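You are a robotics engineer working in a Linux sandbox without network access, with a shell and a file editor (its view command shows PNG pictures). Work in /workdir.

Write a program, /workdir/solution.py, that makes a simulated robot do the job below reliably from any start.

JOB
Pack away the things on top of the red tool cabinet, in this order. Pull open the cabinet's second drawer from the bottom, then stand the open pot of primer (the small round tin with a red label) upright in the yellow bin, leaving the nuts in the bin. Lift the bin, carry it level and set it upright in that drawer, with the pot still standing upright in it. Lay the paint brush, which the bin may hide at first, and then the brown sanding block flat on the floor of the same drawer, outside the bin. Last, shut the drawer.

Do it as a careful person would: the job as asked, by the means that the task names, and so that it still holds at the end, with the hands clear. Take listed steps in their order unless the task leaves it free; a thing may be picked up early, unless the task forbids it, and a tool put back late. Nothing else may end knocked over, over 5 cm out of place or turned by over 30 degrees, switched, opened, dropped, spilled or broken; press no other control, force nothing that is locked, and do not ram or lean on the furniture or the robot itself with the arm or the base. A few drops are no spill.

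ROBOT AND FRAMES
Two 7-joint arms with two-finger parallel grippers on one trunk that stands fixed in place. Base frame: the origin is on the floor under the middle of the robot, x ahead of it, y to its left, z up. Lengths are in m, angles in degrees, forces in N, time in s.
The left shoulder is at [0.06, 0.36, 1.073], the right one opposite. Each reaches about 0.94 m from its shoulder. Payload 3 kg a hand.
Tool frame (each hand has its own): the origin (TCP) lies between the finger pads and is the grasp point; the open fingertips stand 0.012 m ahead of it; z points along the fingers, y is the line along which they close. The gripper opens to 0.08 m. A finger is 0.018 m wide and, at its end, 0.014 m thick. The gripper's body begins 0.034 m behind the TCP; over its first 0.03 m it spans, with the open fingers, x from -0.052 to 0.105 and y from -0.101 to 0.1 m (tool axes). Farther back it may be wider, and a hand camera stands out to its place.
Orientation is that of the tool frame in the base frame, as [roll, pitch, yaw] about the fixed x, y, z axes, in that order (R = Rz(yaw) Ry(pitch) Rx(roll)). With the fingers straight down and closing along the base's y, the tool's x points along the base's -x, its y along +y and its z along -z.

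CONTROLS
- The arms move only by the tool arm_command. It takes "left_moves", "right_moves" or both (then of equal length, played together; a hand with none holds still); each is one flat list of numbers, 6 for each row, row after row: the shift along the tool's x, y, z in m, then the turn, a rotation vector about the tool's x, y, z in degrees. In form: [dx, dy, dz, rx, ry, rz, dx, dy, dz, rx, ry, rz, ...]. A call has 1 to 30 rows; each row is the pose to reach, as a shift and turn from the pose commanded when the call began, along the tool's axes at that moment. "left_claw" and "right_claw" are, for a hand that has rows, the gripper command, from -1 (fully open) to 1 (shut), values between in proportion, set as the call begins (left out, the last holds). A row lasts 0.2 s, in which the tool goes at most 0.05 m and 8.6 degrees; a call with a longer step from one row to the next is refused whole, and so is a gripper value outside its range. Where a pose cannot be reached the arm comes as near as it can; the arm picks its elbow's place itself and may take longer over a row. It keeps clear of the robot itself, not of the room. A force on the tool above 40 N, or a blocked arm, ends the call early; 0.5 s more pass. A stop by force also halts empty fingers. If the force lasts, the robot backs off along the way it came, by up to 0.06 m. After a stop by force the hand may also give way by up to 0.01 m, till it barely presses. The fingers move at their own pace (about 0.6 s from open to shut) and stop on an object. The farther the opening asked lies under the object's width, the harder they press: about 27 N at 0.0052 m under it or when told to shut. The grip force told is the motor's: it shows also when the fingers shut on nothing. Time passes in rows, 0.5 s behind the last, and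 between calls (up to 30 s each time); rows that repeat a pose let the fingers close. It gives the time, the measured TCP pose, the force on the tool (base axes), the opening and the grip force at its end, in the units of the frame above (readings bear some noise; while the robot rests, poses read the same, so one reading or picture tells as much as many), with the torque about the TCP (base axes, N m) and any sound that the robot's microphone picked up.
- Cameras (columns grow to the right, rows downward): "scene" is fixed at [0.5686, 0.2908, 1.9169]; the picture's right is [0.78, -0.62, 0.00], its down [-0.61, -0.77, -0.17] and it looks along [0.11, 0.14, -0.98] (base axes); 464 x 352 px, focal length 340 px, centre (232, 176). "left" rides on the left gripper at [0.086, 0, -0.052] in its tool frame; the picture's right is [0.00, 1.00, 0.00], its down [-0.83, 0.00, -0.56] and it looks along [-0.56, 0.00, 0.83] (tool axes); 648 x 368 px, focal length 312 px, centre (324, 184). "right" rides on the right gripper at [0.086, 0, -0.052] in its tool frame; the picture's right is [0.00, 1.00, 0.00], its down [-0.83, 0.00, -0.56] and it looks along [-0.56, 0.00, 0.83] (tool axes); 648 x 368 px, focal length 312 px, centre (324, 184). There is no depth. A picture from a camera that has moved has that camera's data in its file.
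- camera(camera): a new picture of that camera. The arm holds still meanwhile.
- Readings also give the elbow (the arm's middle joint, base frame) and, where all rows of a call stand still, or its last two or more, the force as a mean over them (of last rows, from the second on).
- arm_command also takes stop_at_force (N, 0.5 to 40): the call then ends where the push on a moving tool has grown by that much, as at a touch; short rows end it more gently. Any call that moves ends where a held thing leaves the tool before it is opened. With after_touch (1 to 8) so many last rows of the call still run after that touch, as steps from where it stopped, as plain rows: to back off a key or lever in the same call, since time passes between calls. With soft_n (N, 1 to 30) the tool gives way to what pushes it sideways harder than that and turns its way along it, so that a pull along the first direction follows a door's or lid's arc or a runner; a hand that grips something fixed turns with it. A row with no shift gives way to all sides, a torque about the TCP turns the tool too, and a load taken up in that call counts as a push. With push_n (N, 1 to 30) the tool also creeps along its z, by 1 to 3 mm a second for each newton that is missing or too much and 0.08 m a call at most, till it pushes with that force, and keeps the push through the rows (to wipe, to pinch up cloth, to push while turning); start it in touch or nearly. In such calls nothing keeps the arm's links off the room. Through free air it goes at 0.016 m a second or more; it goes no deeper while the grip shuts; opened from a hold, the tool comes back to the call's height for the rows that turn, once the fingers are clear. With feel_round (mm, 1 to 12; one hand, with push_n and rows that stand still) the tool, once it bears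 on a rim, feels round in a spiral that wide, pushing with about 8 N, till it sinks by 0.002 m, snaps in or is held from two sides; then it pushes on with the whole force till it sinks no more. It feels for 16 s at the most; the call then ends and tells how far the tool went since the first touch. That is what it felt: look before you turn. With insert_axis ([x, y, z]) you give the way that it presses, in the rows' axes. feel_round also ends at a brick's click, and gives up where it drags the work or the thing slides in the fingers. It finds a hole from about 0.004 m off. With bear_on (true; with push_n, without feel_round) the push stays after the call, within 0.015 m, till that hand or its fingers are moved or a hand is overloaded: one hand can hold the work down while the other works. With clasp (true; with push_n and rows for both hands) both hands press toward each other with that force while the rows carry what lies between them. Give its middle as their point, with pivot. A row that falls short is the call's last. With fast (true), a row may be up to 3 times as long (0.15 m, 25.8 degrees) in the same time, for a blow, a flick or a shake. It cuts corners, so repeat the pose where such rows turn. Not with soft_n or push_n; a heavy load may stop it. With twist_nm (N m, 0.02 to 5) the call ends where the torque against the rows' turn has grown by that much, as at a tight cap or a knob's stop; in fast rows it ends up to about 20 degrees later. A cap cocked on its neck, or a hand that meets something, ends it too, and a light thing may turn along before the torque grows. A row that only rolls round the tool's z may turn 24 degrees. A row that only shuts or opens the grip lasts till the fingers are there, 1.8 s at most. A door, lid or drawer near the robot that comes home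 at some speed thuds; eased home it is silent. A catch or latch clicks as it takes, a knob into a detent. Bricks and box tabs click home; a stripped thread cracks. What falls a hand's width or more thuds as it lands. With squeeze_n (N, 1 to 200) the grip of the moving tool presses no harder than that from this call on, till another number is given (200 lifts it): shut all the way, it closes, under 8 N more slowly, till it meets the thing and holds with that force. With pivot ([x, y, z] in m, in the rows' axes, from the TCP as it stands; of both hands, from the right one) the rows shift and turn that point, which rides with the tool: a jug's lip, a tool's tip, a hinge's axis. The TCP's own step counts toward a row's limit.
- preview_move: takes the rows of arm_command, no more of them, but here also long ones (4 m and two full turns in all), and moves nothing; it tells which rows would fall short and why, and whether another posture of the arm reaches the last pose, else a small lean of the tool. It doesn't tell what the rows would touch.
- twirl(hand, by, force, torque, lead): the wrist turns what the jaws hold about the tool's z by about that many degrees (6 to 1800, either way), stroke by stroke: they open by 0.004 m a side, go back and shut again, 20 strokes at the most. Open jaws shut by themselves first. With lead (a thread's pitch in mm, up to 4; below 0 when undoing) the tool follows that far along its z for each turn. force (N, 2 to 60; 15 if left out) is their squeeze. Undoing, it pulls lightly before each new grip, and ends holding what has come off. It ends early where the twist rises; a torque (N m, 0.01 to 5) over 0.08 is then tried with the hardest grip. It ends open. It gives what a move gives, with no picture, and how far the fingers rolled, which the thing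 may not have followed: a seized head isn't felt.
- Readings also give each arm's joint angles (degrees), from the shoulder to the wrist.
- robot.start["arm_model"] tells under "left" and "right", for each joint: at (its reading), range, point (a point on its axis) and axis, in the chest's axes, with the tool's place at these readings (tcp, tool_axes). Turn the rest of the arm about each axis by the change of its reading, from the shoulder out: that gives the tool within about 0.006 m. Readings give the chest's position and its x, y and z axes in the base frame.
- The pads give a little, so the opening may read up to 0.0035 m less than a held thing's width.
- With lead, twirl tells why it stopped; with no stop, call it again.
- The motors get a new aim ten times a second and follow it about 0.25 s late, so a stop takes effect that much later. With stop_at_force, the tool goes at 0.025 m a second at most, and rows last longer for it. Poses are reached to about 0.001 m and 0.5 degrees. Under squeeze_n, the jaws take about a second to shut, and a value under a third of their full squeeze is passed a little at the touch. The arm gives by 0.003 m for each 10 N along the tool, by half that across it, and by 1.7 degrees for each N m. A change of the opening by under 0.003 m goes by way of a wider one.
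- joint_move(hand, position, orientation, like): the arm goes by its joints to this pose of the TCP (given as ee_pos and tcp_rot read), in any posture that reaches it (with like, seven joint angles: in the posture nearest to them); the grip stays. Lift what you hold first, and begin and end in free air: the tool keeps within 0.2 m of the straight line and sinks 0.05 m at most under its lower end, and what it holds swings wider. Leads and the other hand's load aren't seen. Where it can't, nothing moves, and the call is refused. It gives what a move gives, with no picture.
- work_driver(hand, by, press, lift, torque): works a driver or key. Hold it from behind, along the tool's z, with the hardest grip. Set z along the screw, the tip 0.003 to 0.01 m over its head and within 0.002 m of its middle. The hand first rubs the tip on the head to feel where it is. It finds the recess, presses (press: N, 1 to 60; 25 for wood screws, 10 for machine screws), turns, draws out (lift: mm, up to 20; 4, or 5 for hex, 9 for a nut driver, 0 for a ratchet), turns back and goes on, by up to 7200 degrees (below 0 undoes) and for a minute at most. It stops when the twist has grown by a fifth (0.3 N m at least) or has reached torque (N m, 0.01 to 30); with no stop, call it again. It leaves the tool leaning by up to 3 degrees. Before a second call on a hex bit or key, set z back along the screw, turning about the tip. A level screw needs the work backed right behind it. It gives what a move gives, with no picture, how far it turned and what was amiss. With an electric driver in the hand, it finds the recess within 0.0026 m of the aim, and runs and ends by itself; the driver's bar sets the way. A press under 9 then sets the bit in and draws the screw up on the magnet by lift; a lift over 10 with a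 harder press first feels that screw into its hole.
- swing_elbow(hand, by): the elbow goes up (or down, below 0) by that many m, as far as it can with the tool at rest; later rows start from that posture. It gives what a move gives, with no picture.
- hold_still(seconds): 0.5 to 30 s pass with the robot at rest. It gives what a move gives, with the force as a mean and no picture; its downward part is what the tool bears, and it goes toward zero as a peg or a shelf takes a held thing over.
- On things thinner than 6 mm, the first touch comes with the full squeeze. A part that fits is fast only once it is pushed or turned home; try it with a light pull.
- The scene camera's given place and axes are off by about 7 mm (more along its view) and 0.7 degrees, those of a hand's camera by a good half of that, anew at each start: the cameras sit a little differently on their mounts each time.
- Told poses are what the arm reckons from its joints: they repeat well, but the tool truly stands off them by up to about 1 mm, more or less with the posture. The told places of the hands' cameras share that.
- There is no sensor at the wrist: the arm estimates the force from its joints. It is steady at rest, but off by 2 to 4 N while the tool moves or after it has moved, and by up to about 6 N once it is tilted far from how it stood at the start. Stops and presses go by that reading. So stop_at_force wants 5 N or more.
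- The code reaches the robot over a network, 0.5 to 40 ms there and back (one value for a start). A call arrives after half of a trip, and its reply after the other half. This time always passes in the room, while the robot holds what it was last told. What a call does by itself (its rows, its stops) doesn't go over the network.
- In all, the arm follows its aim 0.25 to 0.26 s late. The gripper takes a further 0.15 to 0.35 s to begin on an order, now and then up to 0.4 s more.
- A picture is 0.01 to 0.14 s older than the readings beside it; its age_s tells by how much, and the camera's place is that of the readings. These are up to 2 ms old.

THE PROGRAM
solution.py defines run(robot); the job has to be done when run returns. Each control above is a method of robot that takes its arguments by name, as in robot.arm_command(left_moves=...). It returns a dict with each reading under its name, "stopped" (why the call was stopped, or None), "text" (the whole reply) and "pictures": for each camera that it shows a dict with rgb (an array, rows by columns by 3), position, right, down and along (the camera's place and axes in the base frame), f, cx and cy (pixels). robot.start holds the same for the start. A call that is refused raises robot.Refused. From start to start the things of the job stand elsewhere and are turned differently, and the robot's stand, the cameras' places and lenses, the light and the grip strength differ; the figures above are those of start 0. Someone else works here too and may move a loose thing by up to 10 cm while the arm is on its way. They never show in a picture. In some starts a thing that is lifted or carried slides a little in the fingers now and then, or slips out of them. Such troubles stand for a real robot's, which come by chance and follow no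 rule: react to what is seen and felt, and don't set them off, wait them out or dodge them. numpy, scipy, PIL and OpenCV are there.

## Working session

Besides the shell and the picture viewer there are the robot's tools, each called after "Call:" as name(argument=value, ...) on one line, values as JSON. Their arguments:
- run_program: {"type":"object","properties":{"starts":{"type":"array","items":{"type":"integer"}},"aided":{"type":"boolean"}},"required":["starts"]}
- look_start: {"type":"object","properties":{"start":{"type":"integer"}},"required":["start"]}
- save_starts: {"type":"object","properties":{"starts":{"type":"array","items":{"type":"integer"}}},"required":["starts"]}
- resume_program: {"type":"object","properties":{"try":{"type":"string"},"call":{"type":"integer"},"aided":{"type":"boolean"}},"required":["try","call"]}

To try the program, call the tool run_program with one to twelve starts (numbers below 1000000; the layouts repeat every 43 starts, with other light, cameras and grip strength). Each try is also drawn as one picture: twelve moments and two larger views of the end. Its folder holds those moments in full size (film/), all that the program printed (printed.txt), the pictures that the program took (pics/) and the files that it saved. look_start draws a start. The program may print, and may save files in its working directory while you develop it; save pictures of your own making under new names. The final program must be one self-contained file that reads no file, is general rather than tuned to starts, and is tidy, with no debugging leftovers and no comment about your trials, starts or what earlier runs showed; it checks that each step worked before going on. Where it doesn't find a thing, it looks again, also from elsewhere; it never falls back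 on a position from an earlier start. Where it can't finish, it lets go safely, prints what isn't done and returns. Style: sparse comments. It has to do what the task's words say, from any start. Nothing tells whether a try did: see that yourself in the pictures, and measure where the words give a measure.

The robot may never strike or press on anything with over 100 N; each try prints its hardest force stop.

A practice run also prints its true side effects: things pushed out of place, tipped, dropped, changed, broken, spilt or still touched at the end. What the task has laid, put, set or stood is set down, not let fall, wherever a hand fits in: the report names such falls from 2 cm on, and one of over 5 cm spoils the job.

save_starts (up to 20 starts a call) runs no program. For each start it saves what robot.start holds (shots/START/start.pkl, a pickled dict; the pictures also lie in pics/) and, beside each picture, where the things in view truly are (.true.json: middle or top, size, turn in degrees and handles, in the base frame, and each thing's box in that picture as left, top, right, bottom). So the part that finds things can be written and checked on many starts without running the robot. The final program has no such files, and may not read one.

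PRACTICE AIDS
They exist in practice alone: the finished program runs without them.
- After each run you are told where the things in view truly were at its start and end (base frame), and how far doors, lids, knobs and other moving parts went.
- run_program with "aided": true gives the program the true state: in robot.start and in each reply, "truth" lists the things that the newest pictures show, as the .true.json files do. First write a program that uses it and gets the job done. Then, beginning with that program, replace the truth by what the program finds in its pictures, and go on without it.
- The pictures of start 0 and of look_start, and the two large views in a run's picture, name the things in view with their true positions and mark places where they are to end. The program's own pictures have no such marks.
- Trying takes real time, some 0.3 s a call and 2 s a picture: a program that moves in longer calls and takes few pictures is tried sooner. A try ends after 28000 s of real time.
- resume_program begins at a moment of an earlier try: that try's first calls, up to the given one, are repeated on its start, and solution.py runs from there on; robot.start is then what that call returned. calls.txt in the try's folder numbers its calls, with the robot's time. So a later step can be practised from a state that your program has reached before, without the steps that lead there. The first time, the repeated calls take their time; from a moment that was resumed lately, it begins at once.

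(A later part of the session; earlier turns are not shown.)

Call:
resume_program(try="050_start240", call=304, aided=true)

```text
start 240: the program ran to its end; ended at 796 s after 189 calls; force stops 0; side effects: none; picture: runs/057_start240/film.png
truly, at the start (base frame, m): fifth tool cabinet drawer middle [0.665, 0.2, 0.433], slid to 0.0 (shut 0.0, open 0.375); primer pot middle [0.879, -0.07, 0.997], turned -145.0 degrees; nut bin top [0.66, 0.2, 0.964], turned -180.0 degrees; nut bin middle [0.66, 0.2, 1.022], turned -180.0 degrees; paint brush middle [0.939, 0.197, 0.968], turned 97.0 degrees; sanding block middle [0.823, 0.383, 0.975], turned 36.0 degrees; nut middle [0.653, 0.131, 0.968], turned 16.0 degrees; nut middle [0.626, 0.167, 0.968], turned 54.0 degrees; nut middle [0.666, 0.164, 0.968], turned 42.0 degrees; nut middle [0.692, 0.172, 0.968], turned 26.0 degrees; nut middle [0.657, 0.208, 0.968], turned 42.0 degrees; nut middle [0.617, 0.262, 0.968], turned 30.0 degrees; nut middle [0.699, 0.22, 0.968], turned 14.0 degrees; nut middle [0.66, 0.252, 0.968], turned 1.0 degrees; nut middle [0.707, 0.249, 0.968], turned 51.0 degrees; top tool cabinet drawer middle [0.671, 0.2, 0.872], slid to 0.0 (shut 0.0, open 0.375)
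truly, at the end (base frame, m): fifth tool cabinet drawer middle [0.665, 0.2, 0.433], slid to -0.0 (shut 0.0, open 0.375); paint brush middle [0.706, 0.22, 0.374], turned 0.0 degrees; sanding block middle [0.715, 0.338, 0.381], turned -1.0 degrees; press ram middle [0.52, -0.52, 1.146], slid to 0.0 (shut 0.0, open 0.045); press die middle [0.52, -0.52, 1.018], slid to -0.0 (shut 0.0, open 0.007)
truly, parts that move: fifth tool cabinet drawer slides from 0 (shut) to 375 (open) mm: 0 at the start, 0 to 354 on the way, -0 at the end; top tool cabinet drawer slides from 0 (shut) to 375 (open) mm: 0 at the start, 0 to 0 on the way, 0 at the end; press ram slides from 0 (shut) to 45 (open) mm: 0 at the start, 0 to 0 on the way, 0 at the end; press die slides from 0 (shut) to 7 (open) mm: -0 at the start, -0 to -0 on the way, -0 at the end; second tool cabinet drawer slides from 0 (shut) to 375 (open) mm: 0 at the start, 0 to 0 on the way, 0 at the end; third tool cabinet drawer slides from 0 (shut) to 375 (open) mm: 0 at the start, 0 to 0 on the way, 0 at the end; fourth tool cabinet drawer slides from 0 (shut) to 375 (open) mm: 0 at the start, 0 to 0 on the way, 0 at the end; right steel cupboard door turns from 0 (shut) to 105 (open) degrees: 0 at the start, 0 to 0 on the way, 0 at the end
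done
```

Call:
resume_program(try="050_start242", call=329, aided=true)

```text
start 242: the program ran to its end; ended at 963 s after 264 calls; force stops 0; side effects: none; picture: runs/058_start242/film.png
truly, at the start (base frame, m): fifth tool cabinet drawer middle [0.715, -0.25, 0.433], slid to 0.0 (shut 0.0, open 0.375); primer pot middle [0.724, -0.488, 0.997], turned -169.0 degrees; nut bin top [0.733, -0.283, 0.964], turned 68.0 degrees; nut bin middle [0.733, -0.283, 1.022], turned 68.0 degrees; paint brush middle [0.97, -0.253, 0.968], turned 107.0 degrees; sanding block middle [0.703, 0.019, 0.975], turned 138.0 degrees; nut middle [0.736, -0.326, 0.968], turned -98.0 degrees; nut middle [0.76, -0.344, 0.968], turned -61.0 degrees
truly, at the end (base frame, m): 
truly, parts that move: fifth tool cabinet drawer slides from 0 (shut) to 375 (open) mm: 0 at the start, 0 to 364.6 on the way, 21.4 at the end; top tool cabinet drawer slides from 0 (shut) to 375 (open) mm: 0 at the start, 0 to 0 on the way, 0 at the end; second tool cabinet drawer slides from 0 (shut) to 375 (open) mm: 0 at the start, 0 to 0 on the way, 0 at the end; third tool cabinet drawer slides from 0 (shut) to 375 (open) mm: 0 at the start, 0 to 0 on the way, 0 at the end; fourth tool cabinet drawer slides from 0 (shut) to 375 (open) mm: 0 at the start, 0 to 0 on the way, 0 at the end; press ram slides from 0 (shut) to 45 (open) mm: 0 at the start, 0 to 0 on the way, 0 at the end; press lever turns from 0 (shut) to 86 (open) degrees: -0 at the start, -0 to -0 on the way, -0 at the end; right steel cupboard door turns from 0 (shut) to 105 (open) degrees: 0 at the start, 0 to 0 on the way, 0 at the end
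done
```

```bash
cd /workdir && grep -E "^CAB|^OUT|^PLAN|DRAG|FAILED|TILT" runs/058_start242/log.txt | sed -E 's/pot.*block/block/; s/\(0.*//' | cut -c1-130; tail -32 runs/058_start242/log.txt | grep -v "joint dq" | sed -E 's/ T\[[^]]*\]//; s/ q\[[^]]*\]//' | cut -c1-150; grep -n "def push_home" -A25 dev/p7_run.py; grep -n "def shut_stroke" -A14 dev/p6_job.py;  grep -n "def inward" -A7 dev/p7_run.py
```

```text
CAB find [ 0.562 -0.24 ] 0.7 [1. 1. 1. 1.] err [3.8 9.9] 0.65
CAB find [ 0.562 -0.24 ] 0.7 [1. 1. 1. 1.] err [3.8 9.7] 0.66
CAB measure [ 0.563 -0.251] 0.3 [0.6 1.  1.  1. ] err [ 4.6 -0.7] 0.27
SEE #94 l block+ d0.88/0.80 d0.88/0.80 2mm -0d TILT90
DRAG sanding block
SEE #113 r block+ d0.59/0.64 d0.99/0.95 n0.99/0.95 3mm -0d TILT90
SEE #155 l block+ d0.90/0.83 d0.90/0.83 2mm -1d TILT90
DRAG sanding block
SEE #171 r block+ d0.55/0.57 d0.99/0.94 n0.99/0.94 3mm -0d TILT90
SEE #185 s block+ d0.82/0.64 d0.78/0.72 n0.78/0.72 4mm 10d WRONG TILT180
DRAG sanding block
SEE #195 r block+ d0.91/0.89 d0.80/0.77 d0.91/0.89 5mm 0d TILT180
SEE #205 s block+ d0.82/0.68 d0.78/0.71 n0.82/0.68 5mm 0d TILT180
SEE #206 s block+ n0.81/0.67 5mm 0d TILT180
OUT belief 0.220 seen 0.213 true 0.3646
OUT belief 0.000 seen None true 0.3646
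OUT belief 0.220 seen 0.213 true 0.3646
  #235 921.9 r arm_c moves=4 claw=1.0 p[0.243, -0.359, 1.2] F[0.1, -1.2, -0.7] w0.0 16.3 
  #246 941.1 r arm_c moves=30 p[0.479, -0.151, 0.549] F[-4.3, -0.3, 2.3] w0.0 17.0 
  #247 942.4 r arm_c moves=4 p[0.52, -0.151, 0.549] F[-1.5, -2.0, 0.4] w0.0 16.4 
  #248 947.4 r arm_c moves=26 stop_at_force=15 p[0.541, -0.151, 0.548] F[1.1, -1.8, -0.6] w0.0 16.4 STOP row 22: touch heard: click
  #249 948.9 r arm_c moves=5 p[0.501, -0.151, 0.548] F[2.1, -2.4, -0.8] w0.0 16.9 
OUT belief 0.000 seen None true 0.3646
152:    def push_home(self, stroke):
153-        arm, (_, near, home) = self.begin(stroke, 0)
154-        way, clicked = between(arm.T, near, .01, 2), False
155-        if not arm.rows(through([arm.T] + way[:4], .003)[1:] + way[4:]):
156-            arm.slide(self.inward(.012) @ home, step=.0015, stop_at_force=15)
157-            clicked = "click" in self.readings["text"]
158-        self.set_out(max(0.0, self.short_of(arm, home) - (.01 if clicked else .002)))
159-        arm.slide(self.inward(-.04) @ arm.T, step=.008)
160-
161-    def shut_drawer(self):
162-        if self.out > .3:
163-            self.find(*self.things)
164-        if [self.place_of(thing) for thing in self.things] != ["bin"] + ["drawer"] * 3:
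165-            raise Trouble("not all things lie where they belong")
166-        for _ in range(7):
167-            stroke = self.shut_stroke()
168-            if stroke:
169-                self.push_home(stroke)
170-            else:
171-                outs = [out for out in (.22, .24, .26, .29) if out < self.out - .02]
172-                self.run_drawer(*self.first_stroke(self.wall_stroke, outs), .034, .008, lambda T: shift(z=.04) @ T)
173-            self.check_drawer()
174-            if self.out < .003:
175-                return
176-        raise Trouble("the drawer did not shut")
177-
117:    def shut_stroke(self):
118-        """Shut fingertips push the handle home, leaning further back as it goes in."""
119-        strokes = []
120-        for (price, arm, y), first, (last, spin) in itertools.product(
121-                self.across_drawer(), (-48, -25, -5, 8, 18), ((-48, 0), (-72, 180))):
122-            keys = [self.cabinet @ pointing(x, y, HANDLE + (.002 if tilt < -20 else -.004), 0, tilt)
123-                    @ shift(.009, 0, -.012) @ turn("z", spin)
124-                    for x, tilt in ((-self.out - .028, first if self.out > .08 else last),
125-                                    (-min(self.out, .025) - .004, last), (-.002, last))]
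126-            touching = shift(*self.cabinet[:3, 0] * .02) @ keys[0]
127-            if min(self.tool_gaps(keys[0], self.boxes(), finger_balls(0))[0],
128-                   clearance(touching, np.vstack([HAND_BALLS, HAND_EDGES]), self.boxes())[0]) > .005:
129-                strokes.append((price + (first - last) / 400, arm, through(keys), keys))
130-        return self.best_stroke(strokes, furniture(self.cabinet, 0), 12)
131-
101:    def inward(self, way):
102-        return shift(*self.cabinet[:3, 0] * way)
103-
104-    def short_of(self, arm, T):
105-        """How much farther into the cabinet a tool pose lies than the hand."""
106-        return self.cabinet[:3, 0] @ (T - arm.T)[:3, 3]
107-
108-    def check_drawer(self):
```

```bash
cd /workdir; ls dev; wc -l solution.py dev/final_v9.py; sed -n 90,260p dev/p7_run.py
```

```text
aided.py
base0.py
data.py
dbg.py
e1.py
e2.py
e3.py
e4.py
e5.py
ed.py
ev.sh
expbase.py
f4.py
f5.py
fake.py
fin.py
final_v9.py
g1.py
g2.py
g3.py
g4.py
g5.py
g6.py
g7.py
g8.py
h1.py
h2.py
intr.py
k1.py
lg.sh
lib.py
m0.png
m1.png
m2.png
mk.sh
mont.py
old
ov.py
p0_head.py
p1_kin.py
p2_plan.py
p3_arm.py
p4_things.py
p5_eyes.py
p5_view.py
p6_job.py
p7_run.py
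pk.py
q1.py
q10.py
q11.py
q2.py
q3.py
q4.py
q5.py
q6.py
q7.py
q8.py
q9.py
r1.py
r2.py
r3.py
reach.py
rect.py
s1.py
s2.py
s3.py
summ.py
t1.py
t2.py
t3.py
t4.py
t5.py
t6.py
t7.py
util.py
v.png
ver.py
why.py
x1.py
x2.py
x3.py
  2063 solution.py
  1933 dev/final_v9.py
  3996 total
            raise Trouble("no arm can make the stroke")
        arm, _, q, note = stroke
        self.park(self.other(arm))
        arm.grip(opening)
        self.go(arm, q)
        return arm, note

    def squeeze(self, arm, **options):
        arm.grip(0, squeeze_n=200, **options)
        self.strength = max(self.strength, float(arm.read("finger_force")))

    def inward(self, way):
        return shift(*self.cabinet[:3, 0] * way)

    def short_of(self, arm, T):
        """How much farther into the cabinet a tool pose lies than the hand."""
        return self.cabinet[:3, 0] @ (T - arm.T)[:3, 3]

    def check_drawer(self):
        self.park()
        seen = self.eyes.drawer()
        OUT(self, seen)  #D
        if seen is not None and abs(seen + .006 - self.out) > .025:
            self.set_out(seen + .006)

    def run_drawer(self, stroke, out, opening, width, away):
        """Grips the handle or a side wall and runs the drawer to `out`."""
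        arm, G = self.begin(stroke, opening)
        if not arm.slide(G, stop_at_force=10):
            arm.grip(0, soft_n=5, squeeze_n=12)
            self.squeeze(arm, soft_n=5)
            start = arm.T
            if width / 4 < arm.opening < width + .01:
                arm.slide(self.inward(self.out - out) @ start, step=.012)
            if width / 4 < arm.opening:
                self.set_out(self.out + self.short_of(arm, start))
            arm.grip(opening)
        arm.slide(away(arm.T))

    def draw_out(self, stroke, out):
        arm, (_, dipped, end, _) = self.begin(stroke, 0)
        if not arm.slide(dipped, stop_at_force=8):
            arm.slide(end, step=.012, angle=2)
            self.set_out(max(self.out, out + .004 + self.short_of(arm, end)))
        arm.slide(self.inward(.03) @ shift(z=.045) @ arm.T)

    @staticmethod
    def first_stroke(plan, outs):
        return next(((stroke, out) for out in outs if (stroke := plan(out))), (None, 0))

    def open_drawer(self):
        for _ in range(6):
            if self.out < .11:
                self.run_drawer(*self.first_stroke(self.handle_stroke, (.16, .14, .12)), .06, .026,
                                lambda T: T @ shift(z=-.025))
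            elif self.out <= .325:
                self.draw_out(*self.first_stroke(self.hook_stroke, (.365, .35, .335)))
            self.check_drawer()
            if self.out > .325:
                return
        raise Trouble("the drawer did not come open")

    def push_home(self, stroke):
        arm, (_, near, home) = self.begin(stroke, 0)
        way, clicked = between(arm.T, near, .01, 2), False
        if not arm.rows(through([arm.T] + way[:4], .003)[1:] + way[4:]):
            arm.slide(self.inward(.012) @ home, step=.0015, stop_at_force=15)
            clicked = "click" in self.readings["text"]
        self.set_out(max(0.0, self.short_of(arm, home) - (.01 if clicked else .002)))
        arm.slide(self.inward(-.04) @ arm.T, step=.008)

    def shut_drawer(self):
        if self.out > .3:
            self.find(*self.things)
        if [self.place_of(thing) for thing in self.things] != ["bin"] + ["drawer"] * 3:
            raise Trouble("not all things lie where they belong")
        for _ in range(7):
            stroke = self.shut_stroke()
            if stroke:
                self.push_home(stroke)
            else:
                outs = [out for out in (.22, .24, .26, .29) if out < self.out - .02]
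                self.run_drawer(*self.first_stroke(self.wall_stroke, outs), .034, .008, lambda T: shift(z=.04) @ T)
            self.check_drawer()
            if self.out < .003:
                return
        raise Trouble("the drawer did not shut")

    def drag(self, thing, stroke):
        arm, keys = self.begin(stroke, 0)
        before = thing.pose
        LOG("DRAG", thing.name)  #D
        if self.eyes.inspect(arm, thing) and np.less(gap(before, thing.pose), (.025, 10)).all():
            point = apply(inv(before), keys[2][:3, 3])
            above, touch, end = (shift(*apply(thing.pose, point) - keys[2][:3, 3]) @ T for T in keys[1:])
            if not arm.slide(above, stop_at_force=8):
                arm.slide(shift(z=-.008) @ touch, .004, stop_at_force=5)
                arm.slide(shift(z=arm.T[2, 3] - touch[2, 3]) @ end, .008, 2, push_n=8,
                          insert_axis=(-arm.T[2, :3]).tolist())
                self.put(thing, shift(*(arm.T - touch)[:2, 3]) @ thing.pose)
            arm.slide(shift(z=.04) @ arm.T @ shift(z=-.02))

    def aim(self, thing, plan):
        """Takes the open hand over a thing and fits the plan to what it sees from there. Gives that plan, or None."""
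        arm, planned = plan.arm, thing.pose
        self.park(self.other(arm))
        arm.grip(.08)
        self.go(arm, plan.trail[0])
        self.eyes.survey()
        for _ in range(3):
            if not self.eyes.inspect(arm, thing) or not np.less(gap(planned, thing.pose), (.03, 15)).all():
                return None
            plan = self.trace(thing, arm, plan.grasp, plan.place, plan.style, arm.q, guide=plan.trail)
            if plan is None or gap(planned, thing.pose)[0] < .01:
                break
            planned = thing.pose
            arm.slide(plan.path[0])
        return plan

    def take(self, thing, plan):
        """Grips a thing from the hover. Tells whether the fingers hold it."""
        arm, G = plan.arm, plan.path[plan.taken]
        if plan.grasp.opening < .08:
            arm.grip(plan.grasp.opening)
        if not arm.slide(plan.path[1], stop_at_force=8) and arm.slide(G, stop_at_force=8):
            arm.slide(arm.T @ shift(z=-.001))
        if gap(arm.T, G)[0] < .007:
            self.squeeze(arm)
            if arm.holds() and abs(arm.opening - plan.grasp.width) < .008:
                return True
        self.let_go(plan)
        thing.error = np.inf
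        return False

    @staticmethod
    def let_go(plan):
        plan.arm.grip(min(.08, plan.grasp.width + .025))
        plan.arm.slide(plan.arm.T @ shift(z=-.06))

    def note_held(self, thing, plan):
        T = plan.arm.T @ inv(plan.hold)
        self.put(thing, flat(*T[:3, 3], yaw_of(T)))

    def lift(self, thing, plan):
        """Raises a gripped thing. Tells whether it came along; a heavy one has to be felt."""
        arm, weight = plan.arm, self.weight_of(thing)
        before = arm.read("ft_force")[2]
        stopped = arm.slide(plan.path[plan.taken + 1], step=.005, angle=1.5)
        self.note_held(thing, plan)
        HELD(self, thing, plan, "lifted")  #D
        return not stopped and arm.holds() and (weight < 3 or before - arm.read("ft_force")[2] > .3 * weight)

    def advance(self, thing, plan, first, last, **options):
        """Carries a thing along a part of its plan, either way. Tells whether it got there in the fingers."""
        way = 1 if last >= first else -1
        part, space = slice(first + way, last + way, way), self.space(plan.arm, self.boxes(without=thing))
        arrived = plan.arm.carry(space, plan.path[part], plan.trail[part], **options)
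        self.note_held(thing, plan)
        HELD(self, thing, plan, "advance")  #D
        return arrived

    def look_ahead(self, thing, plan):
        """Looks whether anything about the place of a held thing has been moved."""
        on_top = plan.place[2, 3] > MAT - .1
        near = [t for t in self.things if t is not thing and not self.rides(t, thing)
                and t.pose is not None and (t.pose[2, 3] > MAT - .1) == on_top]
        for camera in ("scene", plan.arm.side) if near else ():
            self.eyes.look_past(camera, thing, near)

    def replan(self, thing, plan, goal):
        """A plan from where a thing is held: to the same place if that is still good, else to another."""
```

```bash
cd /workdir; ls runs | tail -8; ls runs/058_start242; tail -80 runs/058_start242/printed.txt
```

```text
051_start240
052_start242
053_start240
054_start240
055_start240
056_start242
057_start240
058_start242
calls.txt
d002_left.pkl
d003_right.pkl
d004_scene.pkl
d005_scene.pkl
d011_right.pkl
d017_scene.pkl
d018_scene.pkl
d024_right.pkl
d027_right.pkl
d032_right.pkl
d046_left.pkl
d051_left.pkl
d054_left.pkl
d055_scene.pkl
d062_scene.pkl
d068_right.pkl
d071_right.pkl
d076_right.pkl
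d094_left.pkl
d113_right.pkl
d128_scene.pkl
d134_right.pkl
d137_right.pkl
d142_right.pkl
d155_left.pkl
d171_right.pkl
d185_scene.pkl
d195_right.pkl
d205_scene.pkl
d206_scene.pkl
d234_scene.pkl
d261_scene.pkl
film
film.png
log.txt
pics
printed.txt
solution.py
done
```

```bash
cd /workdir; tail -70 runs/058_start242/log.txt | cut -c1-260; tail -30 runs/058_start242/calls.txt | cut -c1-200
```

```text
  #193 862.9 r joint dq 1.6 p[0.379, -0.11, 0.579] F[1.1, -0.8, -0.2] T[0.25, -0.17, 0.1] w0.0 16.3 q[42, 56, -1, 122, 120, 16, 85] 
  #194 864.2 r joint dq 1.2 p[0.352, -0.222, 0.518] F[0.9, -1.3, -0.9] T[0.17, 0.05, 0.01] w0.0 16.1 q[50, 69, -9, 119, 130, 11, 96] 
DRAG sanding block
SEE #195 r block+ d0.91/0.89 d0.80/0.77 d0.91/0.89 5mm 0d TILT180
  #196 866.7 r joint dq 0.8 p[0.375, -0.19, 0.552] F[1.7, -1.7, -0.3] T[0.19, -0.03, 0.04] w0.0 16.5 q[48, 62, -8, 122, 125, 13, 92] 
  #197 868.0 r joint dq 0.6 p[0.419, -0.126, 0.65] F[1.1, -0.9, -1.7] T[0.15, 0.1, -0.05] w0.0 16.5 q[45, 44, -8, 130, 111, 22, 83] 
  #198 869.2 r joint dq 1.4 p[0.437, -0.088, 0.757] F[0.8, -1.5, -1.2] T[0.19, -0.11, -0.06] w0.0 16.9 q[42, 27, -8, 137, 98, 30, 73] 
  #199 870.4 r joint dq 2.9 p[0.429, -0.076, 0.86] F[1.1, -0.5, 0.2] T[0.15, 0.08, 0.07] w0.0 16.5 q[40, 10, -9, 145, 85, 37, 63] 
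  #200 871.6 r joint dq 1.3 p[0.436, -0.081, 0.985] F[0.2, -0.5, -0.8] T[0.1, -0.08, -0.06] w0.0 16.8 q[28, -7, -3, 146, 67, 50, 50] 
  #201 872.8 r joint dq 0.4 p[0.409, -0.127, 1.083] F[1.0, -0.6, -0.6] T[0.14, 0.07, -0.09] w0.0 16.5 q[21, -24, -3, 147, 49, 64, 37] 
  #202 874.0 r joint dq 0.3 p[0.361, -0.2, 1.144] F[1.5, 0.0, 0.4] T[0.07, 0.07, -0.04] w0.0 16.6 q[14, -41, -2, 148, 32, 76, 23] 
  #203 875.2 r joint dq 0.4 p[0.309, -0.278, 1.176] F[1.7, -1.8, -0.3] T[0.27, 0.11, 0.05] w0.0 16.9 q[7, -56, -1, 149, 16, 88, 12] 
  #204 876.4 r joint dq 0.1 p[0.243, -0.36, 1.2] F[1.0, -0.2, 1.9] T[0.33, 0.07, 0.0] w0.0 16.4 q[0, -70, 0, 150, 0, 100, 0] 
SEE #205 s pot+ n0.78/0.42/0.17 0mm 0d | bin+ n0.78/0.63 2mm 1d | brush+ n0.98/0.74 4mm 1d | block+ d0.82/0.68 d0.78/0.71 n0.82/0.68 5mm 0d TILT180
SEE #206 s pot+ n0.79/0.41/0.17 0mm 0d | bin+ n0.79/0.64 2mm 1d | brush+ n0.98/0.71 4mm 1d | block+ n0.81/0.67 5mm 0d TILT180
  #207 881.3 l arm_c moves=4 claw=0.15 p[0.237, 0.313, 1.2] F[-0.4, 0.7, 0.0] T[0.1, 0.01, -0.24] w0.0341 0.0 q[15, -70, 0, 150, 0, 100, 0] 
  #208 882.5 l joint dq 0.2 p[0.268, 0.321, 1.187] F[0.7, 3.5, 1.0] T[-0.3, 0.21, -0.04] w0.0341 0.0 q[14, -62, 2, 149, -5, 97, -3] 
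  #209 884.0 l joint dq 0.3 p[0.371, 0.335, 1.131] F[0.0, 1.9, 0.3] T[-0.14, 0.21, -0.1] w0.0341 0.1 q[10, -37, 9, 145, -23, 87, -12] 
  #210 885.4 l joint dq 3.1 p[0.456, 0.318, 1.028] F[0.5, 3.7, 1.3] T[-0.28, 0.29, -0.02] w0.0341 0.0 q[11, -11, 13, 141, -41, 77, -21] 
  #211 886.4 l joint dq 4.6 p[0.474, 0.305, 0.982] F[-0.7, 1.2, 0.6] T[-0.11, 0.38, -0.08] w0.0341 0.0 q[11, -3, 14, 140, -46, 74, -24] 
  #212 887.8 l joint dq 0.7 p[0.509, 0.265, 0.878] F[1.1, 2.1, -0.1] T[-0.2, 0.48, 0.02] w0.0341 0.1 q[5, 15, 21, 136, -60, 64, -32] 
  #213 889.0 l joint dq 1.0 p[0.5, 0.21, 0.761] F[-1.4, 0.4, 0.7] T[0.02, 0.41, 0.02] w0.0341 0.1 q[2, 33, 26, 131, -76, 56, -40] 
  #214 890.2 l joint dq 1.8 p[0.443, 0.143, 0.652] F[-1.0, 1.2, -0.8] T[0.0, 0.22, -0.05] w0.0341 0.1 q[3, 49, 27, 127, -88, 45, -48] 
  #215 891.4 l joint dq 2.0 p[0.348, 0.073, 0.573] F[0.2, -0.1, -1.1] T[0.28, 0.1, 0.0] w0.0341 0.0 q[1, 66, 30, 123, -103, 35, -55] 
  #216 892.2 l joint dq 2.6 p[0.337, 0.065, 0.567] F[-0.6, 0.7, -2.0] T[0.19, 0.18, 0.01] w0.0341 0.1 q[1, 68, 30, 122, -104, 34, -56] 
  #217 893.1 l joint dq 2.0 p[0.312, 0.048, 0.555] F[-0.4, 1.9, -1.0] T[-0.05, 0.18, -0.15] w0.0341 0.0 q[0, 72, 32, 121, -108, 32, -58] 
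  #218 893.8 l joint dq 2.2 p[0.308, 0.047, 0.554] F[0.6, 2.5, -0.2] T[-0.24, 0.14, -0.08] w0.0341 0.0 q[0, 72, 32, 121, -108, 32, -58] 
  #219 896.8 l arm_c moves=4 stop_at_force=10 p[0.307, 0.046, 0.494] F[-0.2, 2.6, -1.8] T[-0.03, 0.1, 0.12] w0.0341 0.0 q[2, 82, 29, 112, -111, 31, -58] 
  #220 899.5 l arm_c moves=4 claw=1.0 soft_n=5 squeeze_n=12 p[0.307, 0.048, 0.494] F[-0.8, 5.2, -1.3] T[0.11, 0.03, -0.21] w0.0099 12.4 q[2, 82, 29, 112, -112, 31, -58] 
  #221 900.9 l arm_c moves=4 claw=1.0 squeeze_n=200 soft_n=5 p[0.307, 0.048, 0.494] F[-0.7, 2.3, -1.7] T[0.13, 0.15, 0.13] w0.0099 22.0 q[2, 82, 29, 112, -112, 31, -58] 
  #222 904.0 l arm_c moves=13 p[0.451, 0.048, 0.494] F[-1.1, -2.7, -0.9] T[-0.07, 0.11, -0.28] w0.0099 22.3 q[-2, 84, 30, 98, -90, 30, -88] 
  #223 905.7 l arm_c moves=4 claw=0.15 p[0.451, 0.049, 0.494] F[-1.2, 1.6, -0.8] T[-0.06, -0.06, -0.07] w0.0338 0.0 q[-2, 84, 30, 98, -91, 29, -87] 
  #224 906.9 l arm_c moves=3 p[0.452, 0.05, 0.534] F[-0.2, 2.8, -0.3] T[-0.28, 0.11, -0.41] w0.0338 0.1 q[-4, 78, 32, 104, -90, 31, -87] 
  #225 908.1 l joint dq 2.2 p[0.437, 0.046, 0.538] F[-0.5, 1.4, -0.4] T[0.2, 0.08, -0.03] w0.0338 0.1 q[-2, 76, 30, 106, -88, 29, -89] 
  #226 909.3 l joint dq 2.5 p[0.396, -0.072, 0.633] F[0.6, 0.4, -1.3] T[0.28, 0.31, -0.06] w0.0338 0.0 q[-6, 76, 46, 111, -88, 31, -97] 
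  #227 910.6 l joint dq 3.2 p[0.363, -0.159, 0.759] F[-0.8, 2.2, -1.4] T[0.01, 0.13, -0.06] w0.0338 0.0 q[-10, 77, 61, 116, -90, 33, -104] 
  #228 912.2 l joint dq 1.7 p[0.41, -0.034, 0.761] F[-0.2, 2.3, -2.6] T[-0.04, 0.23, -0.06] w0.0338 0.1 q[-4, 49, 51, 123, -71, 47, -87] 
  #229 913.7 l joint dq 0.9 p[0.457, 0.091, 0.866] F[0.5, 2.6, 0.5] T[-0.17, 0.19, -0.25] w0.0338 0.1 q[2, 21, 42, 130, -52, 61, -68] 
  #230 915.2 l joint dq 2.8 p[0.469, 0.193, 0.989] F[0.0, 2.6, -1.6] T[-0.06, 0.28, -0.13] w0.0338 0.1 q[2, -2, 34, 135, -40, 71, -51] 
  #231 916.6 l joint dq 0.4 p[0.417, 0.265, 1.1] F[0.3, 4.2, 0.8] T[-0.1, 0.22, 0.03] w0.0338 0.0 q[8, -24, 21, 140, -26, 81, -34] 
  #232 918.0 l joint dq 0.3 p[0.331, 0.304, 1.169] F[0.9, 3.1, -1.3] T[-0.1, 0.32, 0.15] w0.0338 0.1 q[12, -48, 11, 145, -13, 90, -17] 
  #233 919.4 l joint dq 0.6 p[0.237, 0.313, 1.199] F[-1.1, 0.9, -1.7] T[0.26, 0.07, -0.11] w0.0338 0.1 q[14, -70, 0, 150, 0, 100, 0] 
OUT belief 0.220 seen 0.213 true 0.3646
  #235 921.9 r arm_c moves=4 claw=1.0 p[0.243, -0.359, 1.2] F[0.1, -1.2, -0.7] T[0.23, -0.11, 0.02] w0.0 16.3 q[0, -70, 0, 150, 0, 100, 0] 
  #236 923.5 r joint dq 0.2 p[0.351, -0.402, 1.217] F[0.2, -2.2, -0.5] T[0.1, 0.0, -0.02] w0.0 16.5 q[6, -55, 0, 146, -22, 83, -24] 
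  #237 924.8 r joint dq 0.5 p[0.468, -0.383, 1.229] F[0.2, -2.1, -0.3] T[0.06, -0.18, 0.17] w0.0 16.5 q[11, -39, 0, 141, -43, 66, -48] 
  #238 926.3 r joint dq 2.2 p[0.566, -0.294, 1.206] F[1.1, -2.8, -0.5] T[0.12, -0.24, 0.32] w0.0 16.7 q[16, -24, 2, 137, -64, 48, -73] 
  #239 927.7 r joint dq 1.4 p[0.608, -0.162, 1.129] F[1.8, -1.4, -0.1] T[-0.02, -0.08, 0.35] w0.0 16.9 q[22, -9, 1, 132, -86, 31, -97] 
  #240 929.0 r joint dq 4.9 p[0.569, -0.042, 1.004] F[2.3, -1.9, 0.1] T[0.23, -0.06, 0.38] w0.0 16.8 q[25, 6, 4, 128, -108, 14, -121] 
  #241 930.5 r joint dq 1.5 p[0.463, 0.007, 0.864] F[1.8, -1.7, -0.3] T[0.13, 0.03, 0.27] w0.0 16.8 q[36, 22, -2, 124, -128, -3, -146] 
  #242 931.5 r joint dq 0.9 p[0.434, -0.028, 0.761] F[1.8, -1.0, 0.2] T[0.11, 0.03, 0.15] w0.0 16.6 q[34, 33, 1, 124, -136, 0, -155] 
  #243 932.6 r joint dq 3.2 p[0.389, -0.073, 0.669] F[1.2, -0.9, 0.9] T[0.18, -0.01, 0.05] w0.0 16.5 q[35, 44, 0, 122, -144, 1, -162] 
  #244 933.7 r joint dq 3.5 p[0.33, -0.123, 0.59] F[1.5, -1.0, -0.2] T[0.26, 0.06, -0.03] w0.0 16.7 q[34, 55, 1, 122, -151, 4, -171] 
  #245 934.6 r joint dq 2.8 p[0.305, -0.152, 0.553] F[0.1, -0.4, 1.1] T[0.08, -0.05, 0.09] w0.0 16.5 q[32, 61, 2, 122, -151, 8, -176] 
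  #246 941.1 r arm_c moves=30 p[0.479, -0.151, 0.549] F[-4.3, -0.3, 2.3] T[-0.1, 0.06, 0.12] w0.0 17.0 q[38, 63, -6, 115, -148, 36, -175] 
  #247 942.4 r arm_c moves=4 p[0.52, -0.151, 0.549] F[-1.5, -2.0, 0.4] T[-0.12, -0.19, 0.18] w0.0 16.4 q[39, 66, -7, 112, -148, 42, -174] 
  #248 947.4 r arm_c moves=26 stop_at_force=15 p[0.541, -0.151, 0.548] F[1.1, -1.8, -0.6] T[0.14, -0.16, 0.25] w0.0 16.4 q[37, 66, -8, 108, -149, 39, -176] STOP row 22: touch heard: click
  #249 948.9 r arm_c moves=5 p[0.501, -0.151, 0.548] F[2.1, -2.4, -0.8] T[0.23, -0.08, 0.2] w0.0 16.9 q[40, 65, -7, 114, -148, 44, -173] 
  #250 950.3 r joint dq 1.3 p[0.504, -0.147, 0.568] F[1.3, -1.6, -1.2] T[0.15, -0.09, 0.13] w0.0 16.9 q[43, 62, -8, 116, -142, 45, -173] 
  #251 951.5 r joint dq 0.4 p[0.511, -0.12, 0.652] F[1.4, -1.5, -0.4] T[-0.01, -0.02, 0.4] w0.0 16.2 q[58, 53, -17, 122, -121, 45, -166] 
  #252 952.8 r joint dq 1.2 p[0.49, -0.094, 0.73] F[1.0, -2.0, -1.9] T[0.16, -0.31, 0.17] w0.0 16.5 q[70, 43, -22, 129, -100, 47, -161] 
  #253 953.9 r joint dq 0.9 p[0.509, -0.022, 0.805] F[1.2, -2.4, -1.1] T[-0.04, -0.18, 0.39] w0.0 16.9 q[68, 35, -20, 124, -85, 48, -150] 
  #254 954.9 r joint dq 0.6 p[0.522, 0.033, 0.9] F[1.5, -2.3, 0.0] T[0.1, 0.04, 0.27] w0.0 16.7 q[64, 25, -14, 118, -70, 51, -139] 
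  #255 955.9 r joint dq 1.0 p[0.525, 0.069, 0.991] F[1.2, -2.7, -0.8] T[0.18, -0.2, 0.33] w0.0 16.6 q[60, 18, -8, 114, -59, 54, -129] 
  #256 957.4 r joint dq 5.1 p[0.546, -0.076, 1.088] F[0.7, -1.6, -0.2] T[0.19, -0.01, 0.26] w0.0 16.4 q[53, 0, -12, 121, -47, 63, -103] 
  #257 958.8 r joint dq 1.3 p[0.507, -0.209, 1.154] F[0.8, -0.9, -0.4] T[0.06, 0.13, 0.08] w0.0 16.4 q[37, -18, -6, 128, -36, 72, -77] 
  #258 960.1 r joint dq 0.4 p[0.428, -0.304, 1.192] F[0.8, -1.6, -1.0] T[0.27, 0.03, 0.08] w0.0 16.4 q[24, -35, -3, 136, -24, 81, -52] 
  #259 961.5 r joint dq 0.3 p[0.332, -0.354, 1.206] F[1.4, -0.4, 0.3] T[0.18, 0.02, 0.07] w0.0 15.8 q[12, -53, -2, 143, -12, 90, -26] 
  #260 962.8 r joint dq 0.1 p[0.243, -0.359, 1.199] F[1.6, -0.7, 0.6] T[0.08, -0.1, 0.12] w0.0 17.0 q[0, -70, 0, 150, 0, 100, 0] 
OUT belief 0.000 seen None true 0.3646
564 918.0 s joint_move
565 919.4 s joint_move
566 919.4 s camera
567 921.9 s arm_command
568 923.5 s joint_move
569 924.8 s joint_move
570 926.3 s joint_move
571 927.7 s joint_move
572 929.0 s joint_move
573 930.5 s joint_move
574 931.5 s joint_move
575 932.6 s joint_move
576 933.7 s joint_move
577 934.6 s joint_move
578 941.1 s arm_command
579 942.4 s arm_command
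580 947.4 s arm_command
581 948.9 s arm_command
582 950.3 s joint_move
583 951.5 s joint_move
584 952.8 s joint_move
585 953.9 s joint_move
586 954.9 s joint_move
587 955.9 s joint_move
588 957.4 s joint_move
589 958.8 s joint_move
590 960.1 s joint_move
591 961.5 s joint_move
592 962.8 s joint_move
593 962.9 s camera
```

View /workdir/runs/058_start242/film.png

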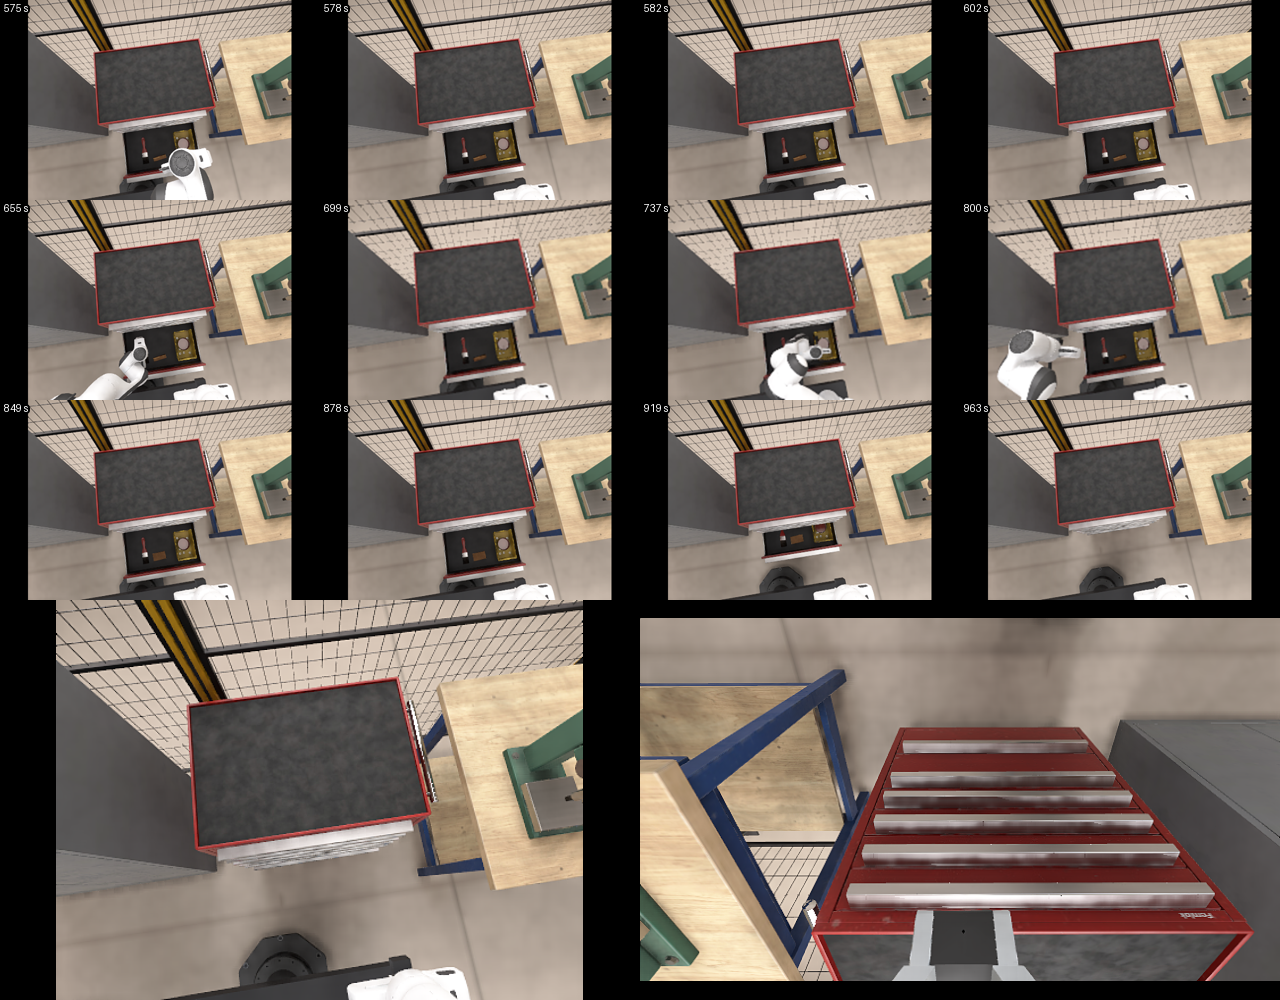

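```bash
cd /workdir; ls runs/058_start242/film runs/058_start242/pics | tail -60; grep -h "click" runs/05[0-8]*/log.txt | cut -c1-220 | tail -40; grep -n "CAB\|cab" runs/058_start242/log.txt | head; grep -n "CAB\|cab" runs/050_start242/log.txt | head
```

```text
381_scene.json
381_scene.png
382_scene.json
382_scene.png
388_right.json
388_right.png
394_scene.json
394_scene.png
395_scene.json
395_scene.png
401_right.json
401_right.png
404_right.json
404_right.png
409_right.json
409_right.png
424_left.json
424_left.png
429_left.json
429_left.png
432_left.json
432_left.png
433_scene.json
433_scene.png
440_scene.json
440_scene.png
446_right.json
446_right.png
449_right.json
449_right.png
454_right.json
454_right.png
473_left.json
473_left.png
493_right.json
493_right.png
508_scene.json
508_scene.png
514_right.json
514_right.png
517_right.json
517_right.png
522_right.json
522_right.png
536_left.json
536_left.png
552_right.json
552_right.png
567_scene.json
567_scene.png
577_right.json
577_right.png
587_scene.json
587_scene.png
588_scene.json
588_scene.png
616_scene.json
616_scene.png
643_scene.json
643_scene.png
  #420 669.8 l arm_c moves=26 stop_at_force=15 p[0.541, 0.053, 0.549] F[0.1, -0.7, 1.3] T[0.04, 0.26, -0.18] w0.0 18.7 q[58, 73, -19, 97, -130, 26, -175] STOP row 22: touch heard: click
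  #415 648.3 r arm_c moves=27 stop_at_force=15 p[0.541, -0.146, 0.549] F[2.3, -4.1, 1.8] T[0.19, 0.21, 0.09] w0.0 19.7 q[39, 67, -8, 108, -148, 39, -175] STOP row 22: touch heard: click
  #381 632.0 l arm_c moves=26 stop_at_force=15 p[0.491, 0.1, 0.549] F[-2.8, 0.4, -1.1] T[-0.07, -0.48, 0.01] w0.0 19.7 q[52, 67, -12, 110, -138, 38, -173] STOP row 22: touch heard: click
  #449 695.3 r arm_c moves=27 stop_at_force=15 p[0.541, -0.048, 0.549] F[1.2, 0.7, -0.5] T[0.05, -0.14, -0.19] w0.0 19.7 q[58, 73, -20, 96, -130, 26, -176] STOP row 20: touch heard: click
  #336 535.3 l arm_c moves=26 stop_at_force=15 p[0.54, 0.152, 0.548] F[-0.9, -1.5, -0.3] T[-0.03, -0.25, 0.2] w0.0 33.3 q[37, 66, -8, 108, -149, 39, -175] STOP row 23: touch heard: click
  #328 552.1 r arm_c moves=27 stop_at_force=15 p[0.541, -0.151, 0.548] F[-0.4, -1.0, -1.7] T[0.16, -0.37, 0.13] w0.0 31.6 q[38, 66, -8, 108, -148, 39, -176] STOP row 24: touch heard: click
  #171 776.0 l arm_c moves=27 stop_at_force=15 p[0.489, 0.105, 0.548] F[-7.9, 2.8, 10.6] T[-0.16, -0.3, 0.07] w0.0 24.1 q[50, 66, -10, 111, -140, 39, -172] STOP row 22: touch heard: click
  #248 947.4 r arm_c moves=26 stop_at_force=15 p[0.541, -0.151, 0.548] F[1.1, -1.8, -0.6] T[0.14, -0.16, 0.25] w0.0 16.4 q[37, 66, -8, 108, -149, 39, -176] STOP row 22: touch heard: click
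3:CAB find [ 0.562 -0.24 ] 0.7 [1. 1. 1. 1.] err [3.8 9.9] 0.65
4:CAB find [ 0.562 -0.24 ] 0.7 [1. 1. 1. 1.] err [3.8 9.7] 0.66
10:CAB measure [ 0.563 -0.251] 0.3 [0.6 1.  1.  1. ] err [ 4.6 -0.7] 0.27
3:CAB find [ 0.561 -0.242] 0.7 [0.85 1.   1.   0.85] err [3.2 8.3] 0.65
9:CAB find [ 0.562 -0.24 ] 0.6 [1. 1. 1. 1.] err [4.5 9.6] 0.63
15:CAB measure [ 0.564 -0.25 ] 0.2 [0.28 1.   0.88 1.  ] err [ 5.8 -0.3] 0.18
```

```bash
cd /workdir; cat /tmp/resume_tail.py; grep -n "def shut_stroke" -A28 dev/p6_job.py dev/p7_run.py; grep -n "def drawer" -A45 dev/p5_eyes.py
```

```text
def run(robot):
    robot.start['pictures']={c:robot.camera(camera=c)['pictures'][c] for c in (*SIDES,'scene')}; robot.start.setdefault('truth',[1])
    job=Job(robot); job.out=.36; job.strength=25
    job.get_bearings(); job.out=job.eyes.drawer()+.008; job.block.retakes=4; job.put(job.block,None)
    job.bring(job.block,'drawer'); job.shut_drawer(); print('done')
dev/p6_job.py:117:    def shut_stroke(self):
dev/p6_job.py-118-        """Shut fingertips push the handle home, leaning further back as it goes in."""
dev/p6_job.py-119-        strokes = []
dev/p6_job.py-120-        for (price, arm, y), first, (last, spin) in itertools.product(
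dev/p6_job.py-121-                self.across_drawer(), (-48, -25, -5, 8, 18), ((-48, 0), (-72, 180))):
dev/p6_job.py-122-            keys = [self.cabinet @ pointing(x, y, HANDLE + (.002 if tilt < -20 else -.004), 0, tilt)
dev/p6_job.py-123-                    @ shift(.009, 0, -.012) @ turn("z", spin)
dev/p6_job.py-124-                    for x, tilt in ((-self.out - .028, first if self.out > .08 else last),
dev/p6_job.py-125-                                    (-min(self.out, .025) - .004, last), (-.002, last))]
dev/p6_job.py-126-            touching = shift(*self.cabinet[:3, 0] * .02) @ keys[0]
dev/p6_job.py-127-            if min(self.tool_gaps(keys[0], self.boxes(), finger_balls(0))[0],
dev/p6_job.py-128-                   clearance(touching, np.vstack([HAND_BALLS, HAND_EDGES]), self.boxes())[0]) > .005:
dev/p6_job.py-129-                strokes.append((price + (first - last) / 400, arm, through(keys), keys))
dev/p6_job.py-130-        return self.best_stroke(strokes, furniture(self.cabinet, 0), 12)
dev/p6_job.py-131-
dev/p6_job.py-132-    def drag_stroke(self, thing):
dev/p6_job.py-133-        """A fingertip presses on a thing that lies too far off for a grasp and draws it nearer."""
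dev/p6_job.py-134-        strokes, boxes, outline = [], self.boxes(without=thing), thing.balls()
dev/p6_job.py-135-        for arm, point, veer, tilt, length in itertools.product(
dev/p6_job.py-136-                self.arms, thing.press_points, (0, -25, 25, -50, 50), (20, 35, 45, 52), (.16, .1, .05)):
dev/p6_job.py-137-            p = apply(thing.pose, point)
dev/p6_job.py-138-            outward = p - arm.kin.shoulder
dev/p6_job.py-139-            heading = np.degrees(np.arctan2(outward[1], outward[0]))
dev/p6_job.py-140-            way = -length * turn("z", heading + veer)[:3, 0]
dev/p6_job.py-141-            slid = [shift(*way * k) @ thing.pose for k in (.2, .4, .6, .8, 1)]
dev/p6_job.py-142-            gaps = clearance([thing.pose] + slid, outline, boxes[2:])
dev/p6_job.py-143-            reach = np.linalg.norm((outward + way)[:2])
dev/p6_job.py-144-            if gaps[1:].min() < min(gaps[0], .015) or gaps[-1] < .015 or not self.on_mat(slid[-1], outline):
dev/p6_job.py-145-                continue
73:def drawer_out(view, C):
74-    """How far the drawer stands out, by its bright handle, red front and dark inside; None if they don't show."""
75-    outs = np.arange(.06, .39, .001)
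76-    marks = corners(-outs, np.linspace(-.27, .27, 28), [.559]).reshape(len(outs), -1, 3)
77-
78-    def share(colour, x):
79-        return pick(np.float32(view.colours == colour), view.pixels(apply(C, marks + (x, 0, 0))))
80-
81-    shown = view.shows(apply(C, marks)) & view.shows(apply(C, marks + (.065, 0, 0)))
82-    match = share(PALE, .012) * share(RED, .037) * share(DARK, .065)
83-    match *= (2 + share(PALE, .025) - share(PALE, .033)) / 3
84-    match = np.convolve((match * shown).sum(1) / np.maximum(shown.sum(1), 8), np.hanning(7) / 3, "same")
85-    return outs[match.argmax()] if match.max() > .35 else None
86-
87-
88-def polish_pot(view, T, window):
89-    """Moves a pot so that its bright rim lies on the one in the picture. Gives how clear that is, and the pose."""
90-    blue, known = np.log(view.rgb[..., 2] + 15), np.float32(window)
91-    distance = np.linalg.norm(T[:3, 3] - view.eye)
92-    width = max(.0025, 1.8 * distance / view.f)
93-    rings = [ring(.0505 + d, Pot.height, 60) + T[:3, 3] for d in (0, width, -width)]
94-
95-    def ridge(offsets):
96-        rim, outer, inner = (view.pixels(points + offsets[..., None, :]) for points in rings)
97-        steps = [np.clip(pick(blue, rim) - pick(blue, other), -.15, .3) for other in (outer, inner)]
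98-        return ((steps[0] + .6 * steps[1]) * (pick(known, outer) > .99)).mean(-1)
99-
100-    offsets = np.arange(-.033, .034, .0015)
101-    offsets = corners(offsets, offsets, (-.003, 0, .003) if distance < .4 else [0])
102-    offset = offsets[np.argmax(ridge(offsets) - 2 * np.linalg.norm(offsets, axis=1))]
103-    clear, offset = climb(ridge, offset, (.001, .001, .001 * (distance < .4)), 2)
104-    return clear, shift(*offset[:2]) @ T
105-
106-
107-def first_guesses(view, thing, area, evidence):
108-    """Poses that put the thing on the largest patches of its colour."""
109-    middle = np.vstack(thing.looks[0][0]).mean(0)
110-    level = area.T[2, 3] + middle[2]
111-    density = view.f / max(.1, (level - view.eye[2]) / min(view.T[2, 2], -.5))
112-    width = max(2, int(.4 * thing.half[1] * density))
113-    thick = cv2.morphologyEx(np.uint8(evidence > .5), cv2.MORPH_OPEN, np.ones((width, width)))
114-    _, _, stats, centres = cv2.connectedComponentsWithStats(thick)
115-    for i in np.argsort(-stats[1:, 4])[:4] + 1:
116-        if stats[i, 4] > .1 * np.prod(thing.half) * density ** 2:
117-            p = view.lift(centres[i], level)
118-            yield [(*(p - apply(turn("z", yaw), middle))[:2], yaw) for yaw in range(0, thing.period or 1, 15)]
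--
307:    def drawer(self):
308-        """How far the scene camera sees the drawer stand out; None if it doesn't."""
309-        view, fixed = self.view("scene"), furniture(self.job.cabinet, 0)
310-        view.hide(fixed[:1] + fixed[6:8] + STAND)
311-        return drawer_out(view, self.job.cabinet)
312-
313-    def inspect(self, arm, thing):
314-        """Measures a thing anew from close by. Tells whether it was seen."""
315-        thing.error = np.inf
316-        return thing in self.update(self.view(arm.side), [thing])
317-
318-    def look_past(self, camera, held, things):
319-        view = self.view(camera)
320-        view.cover(held, held.pose)
321-        return self.update(view, things)
```

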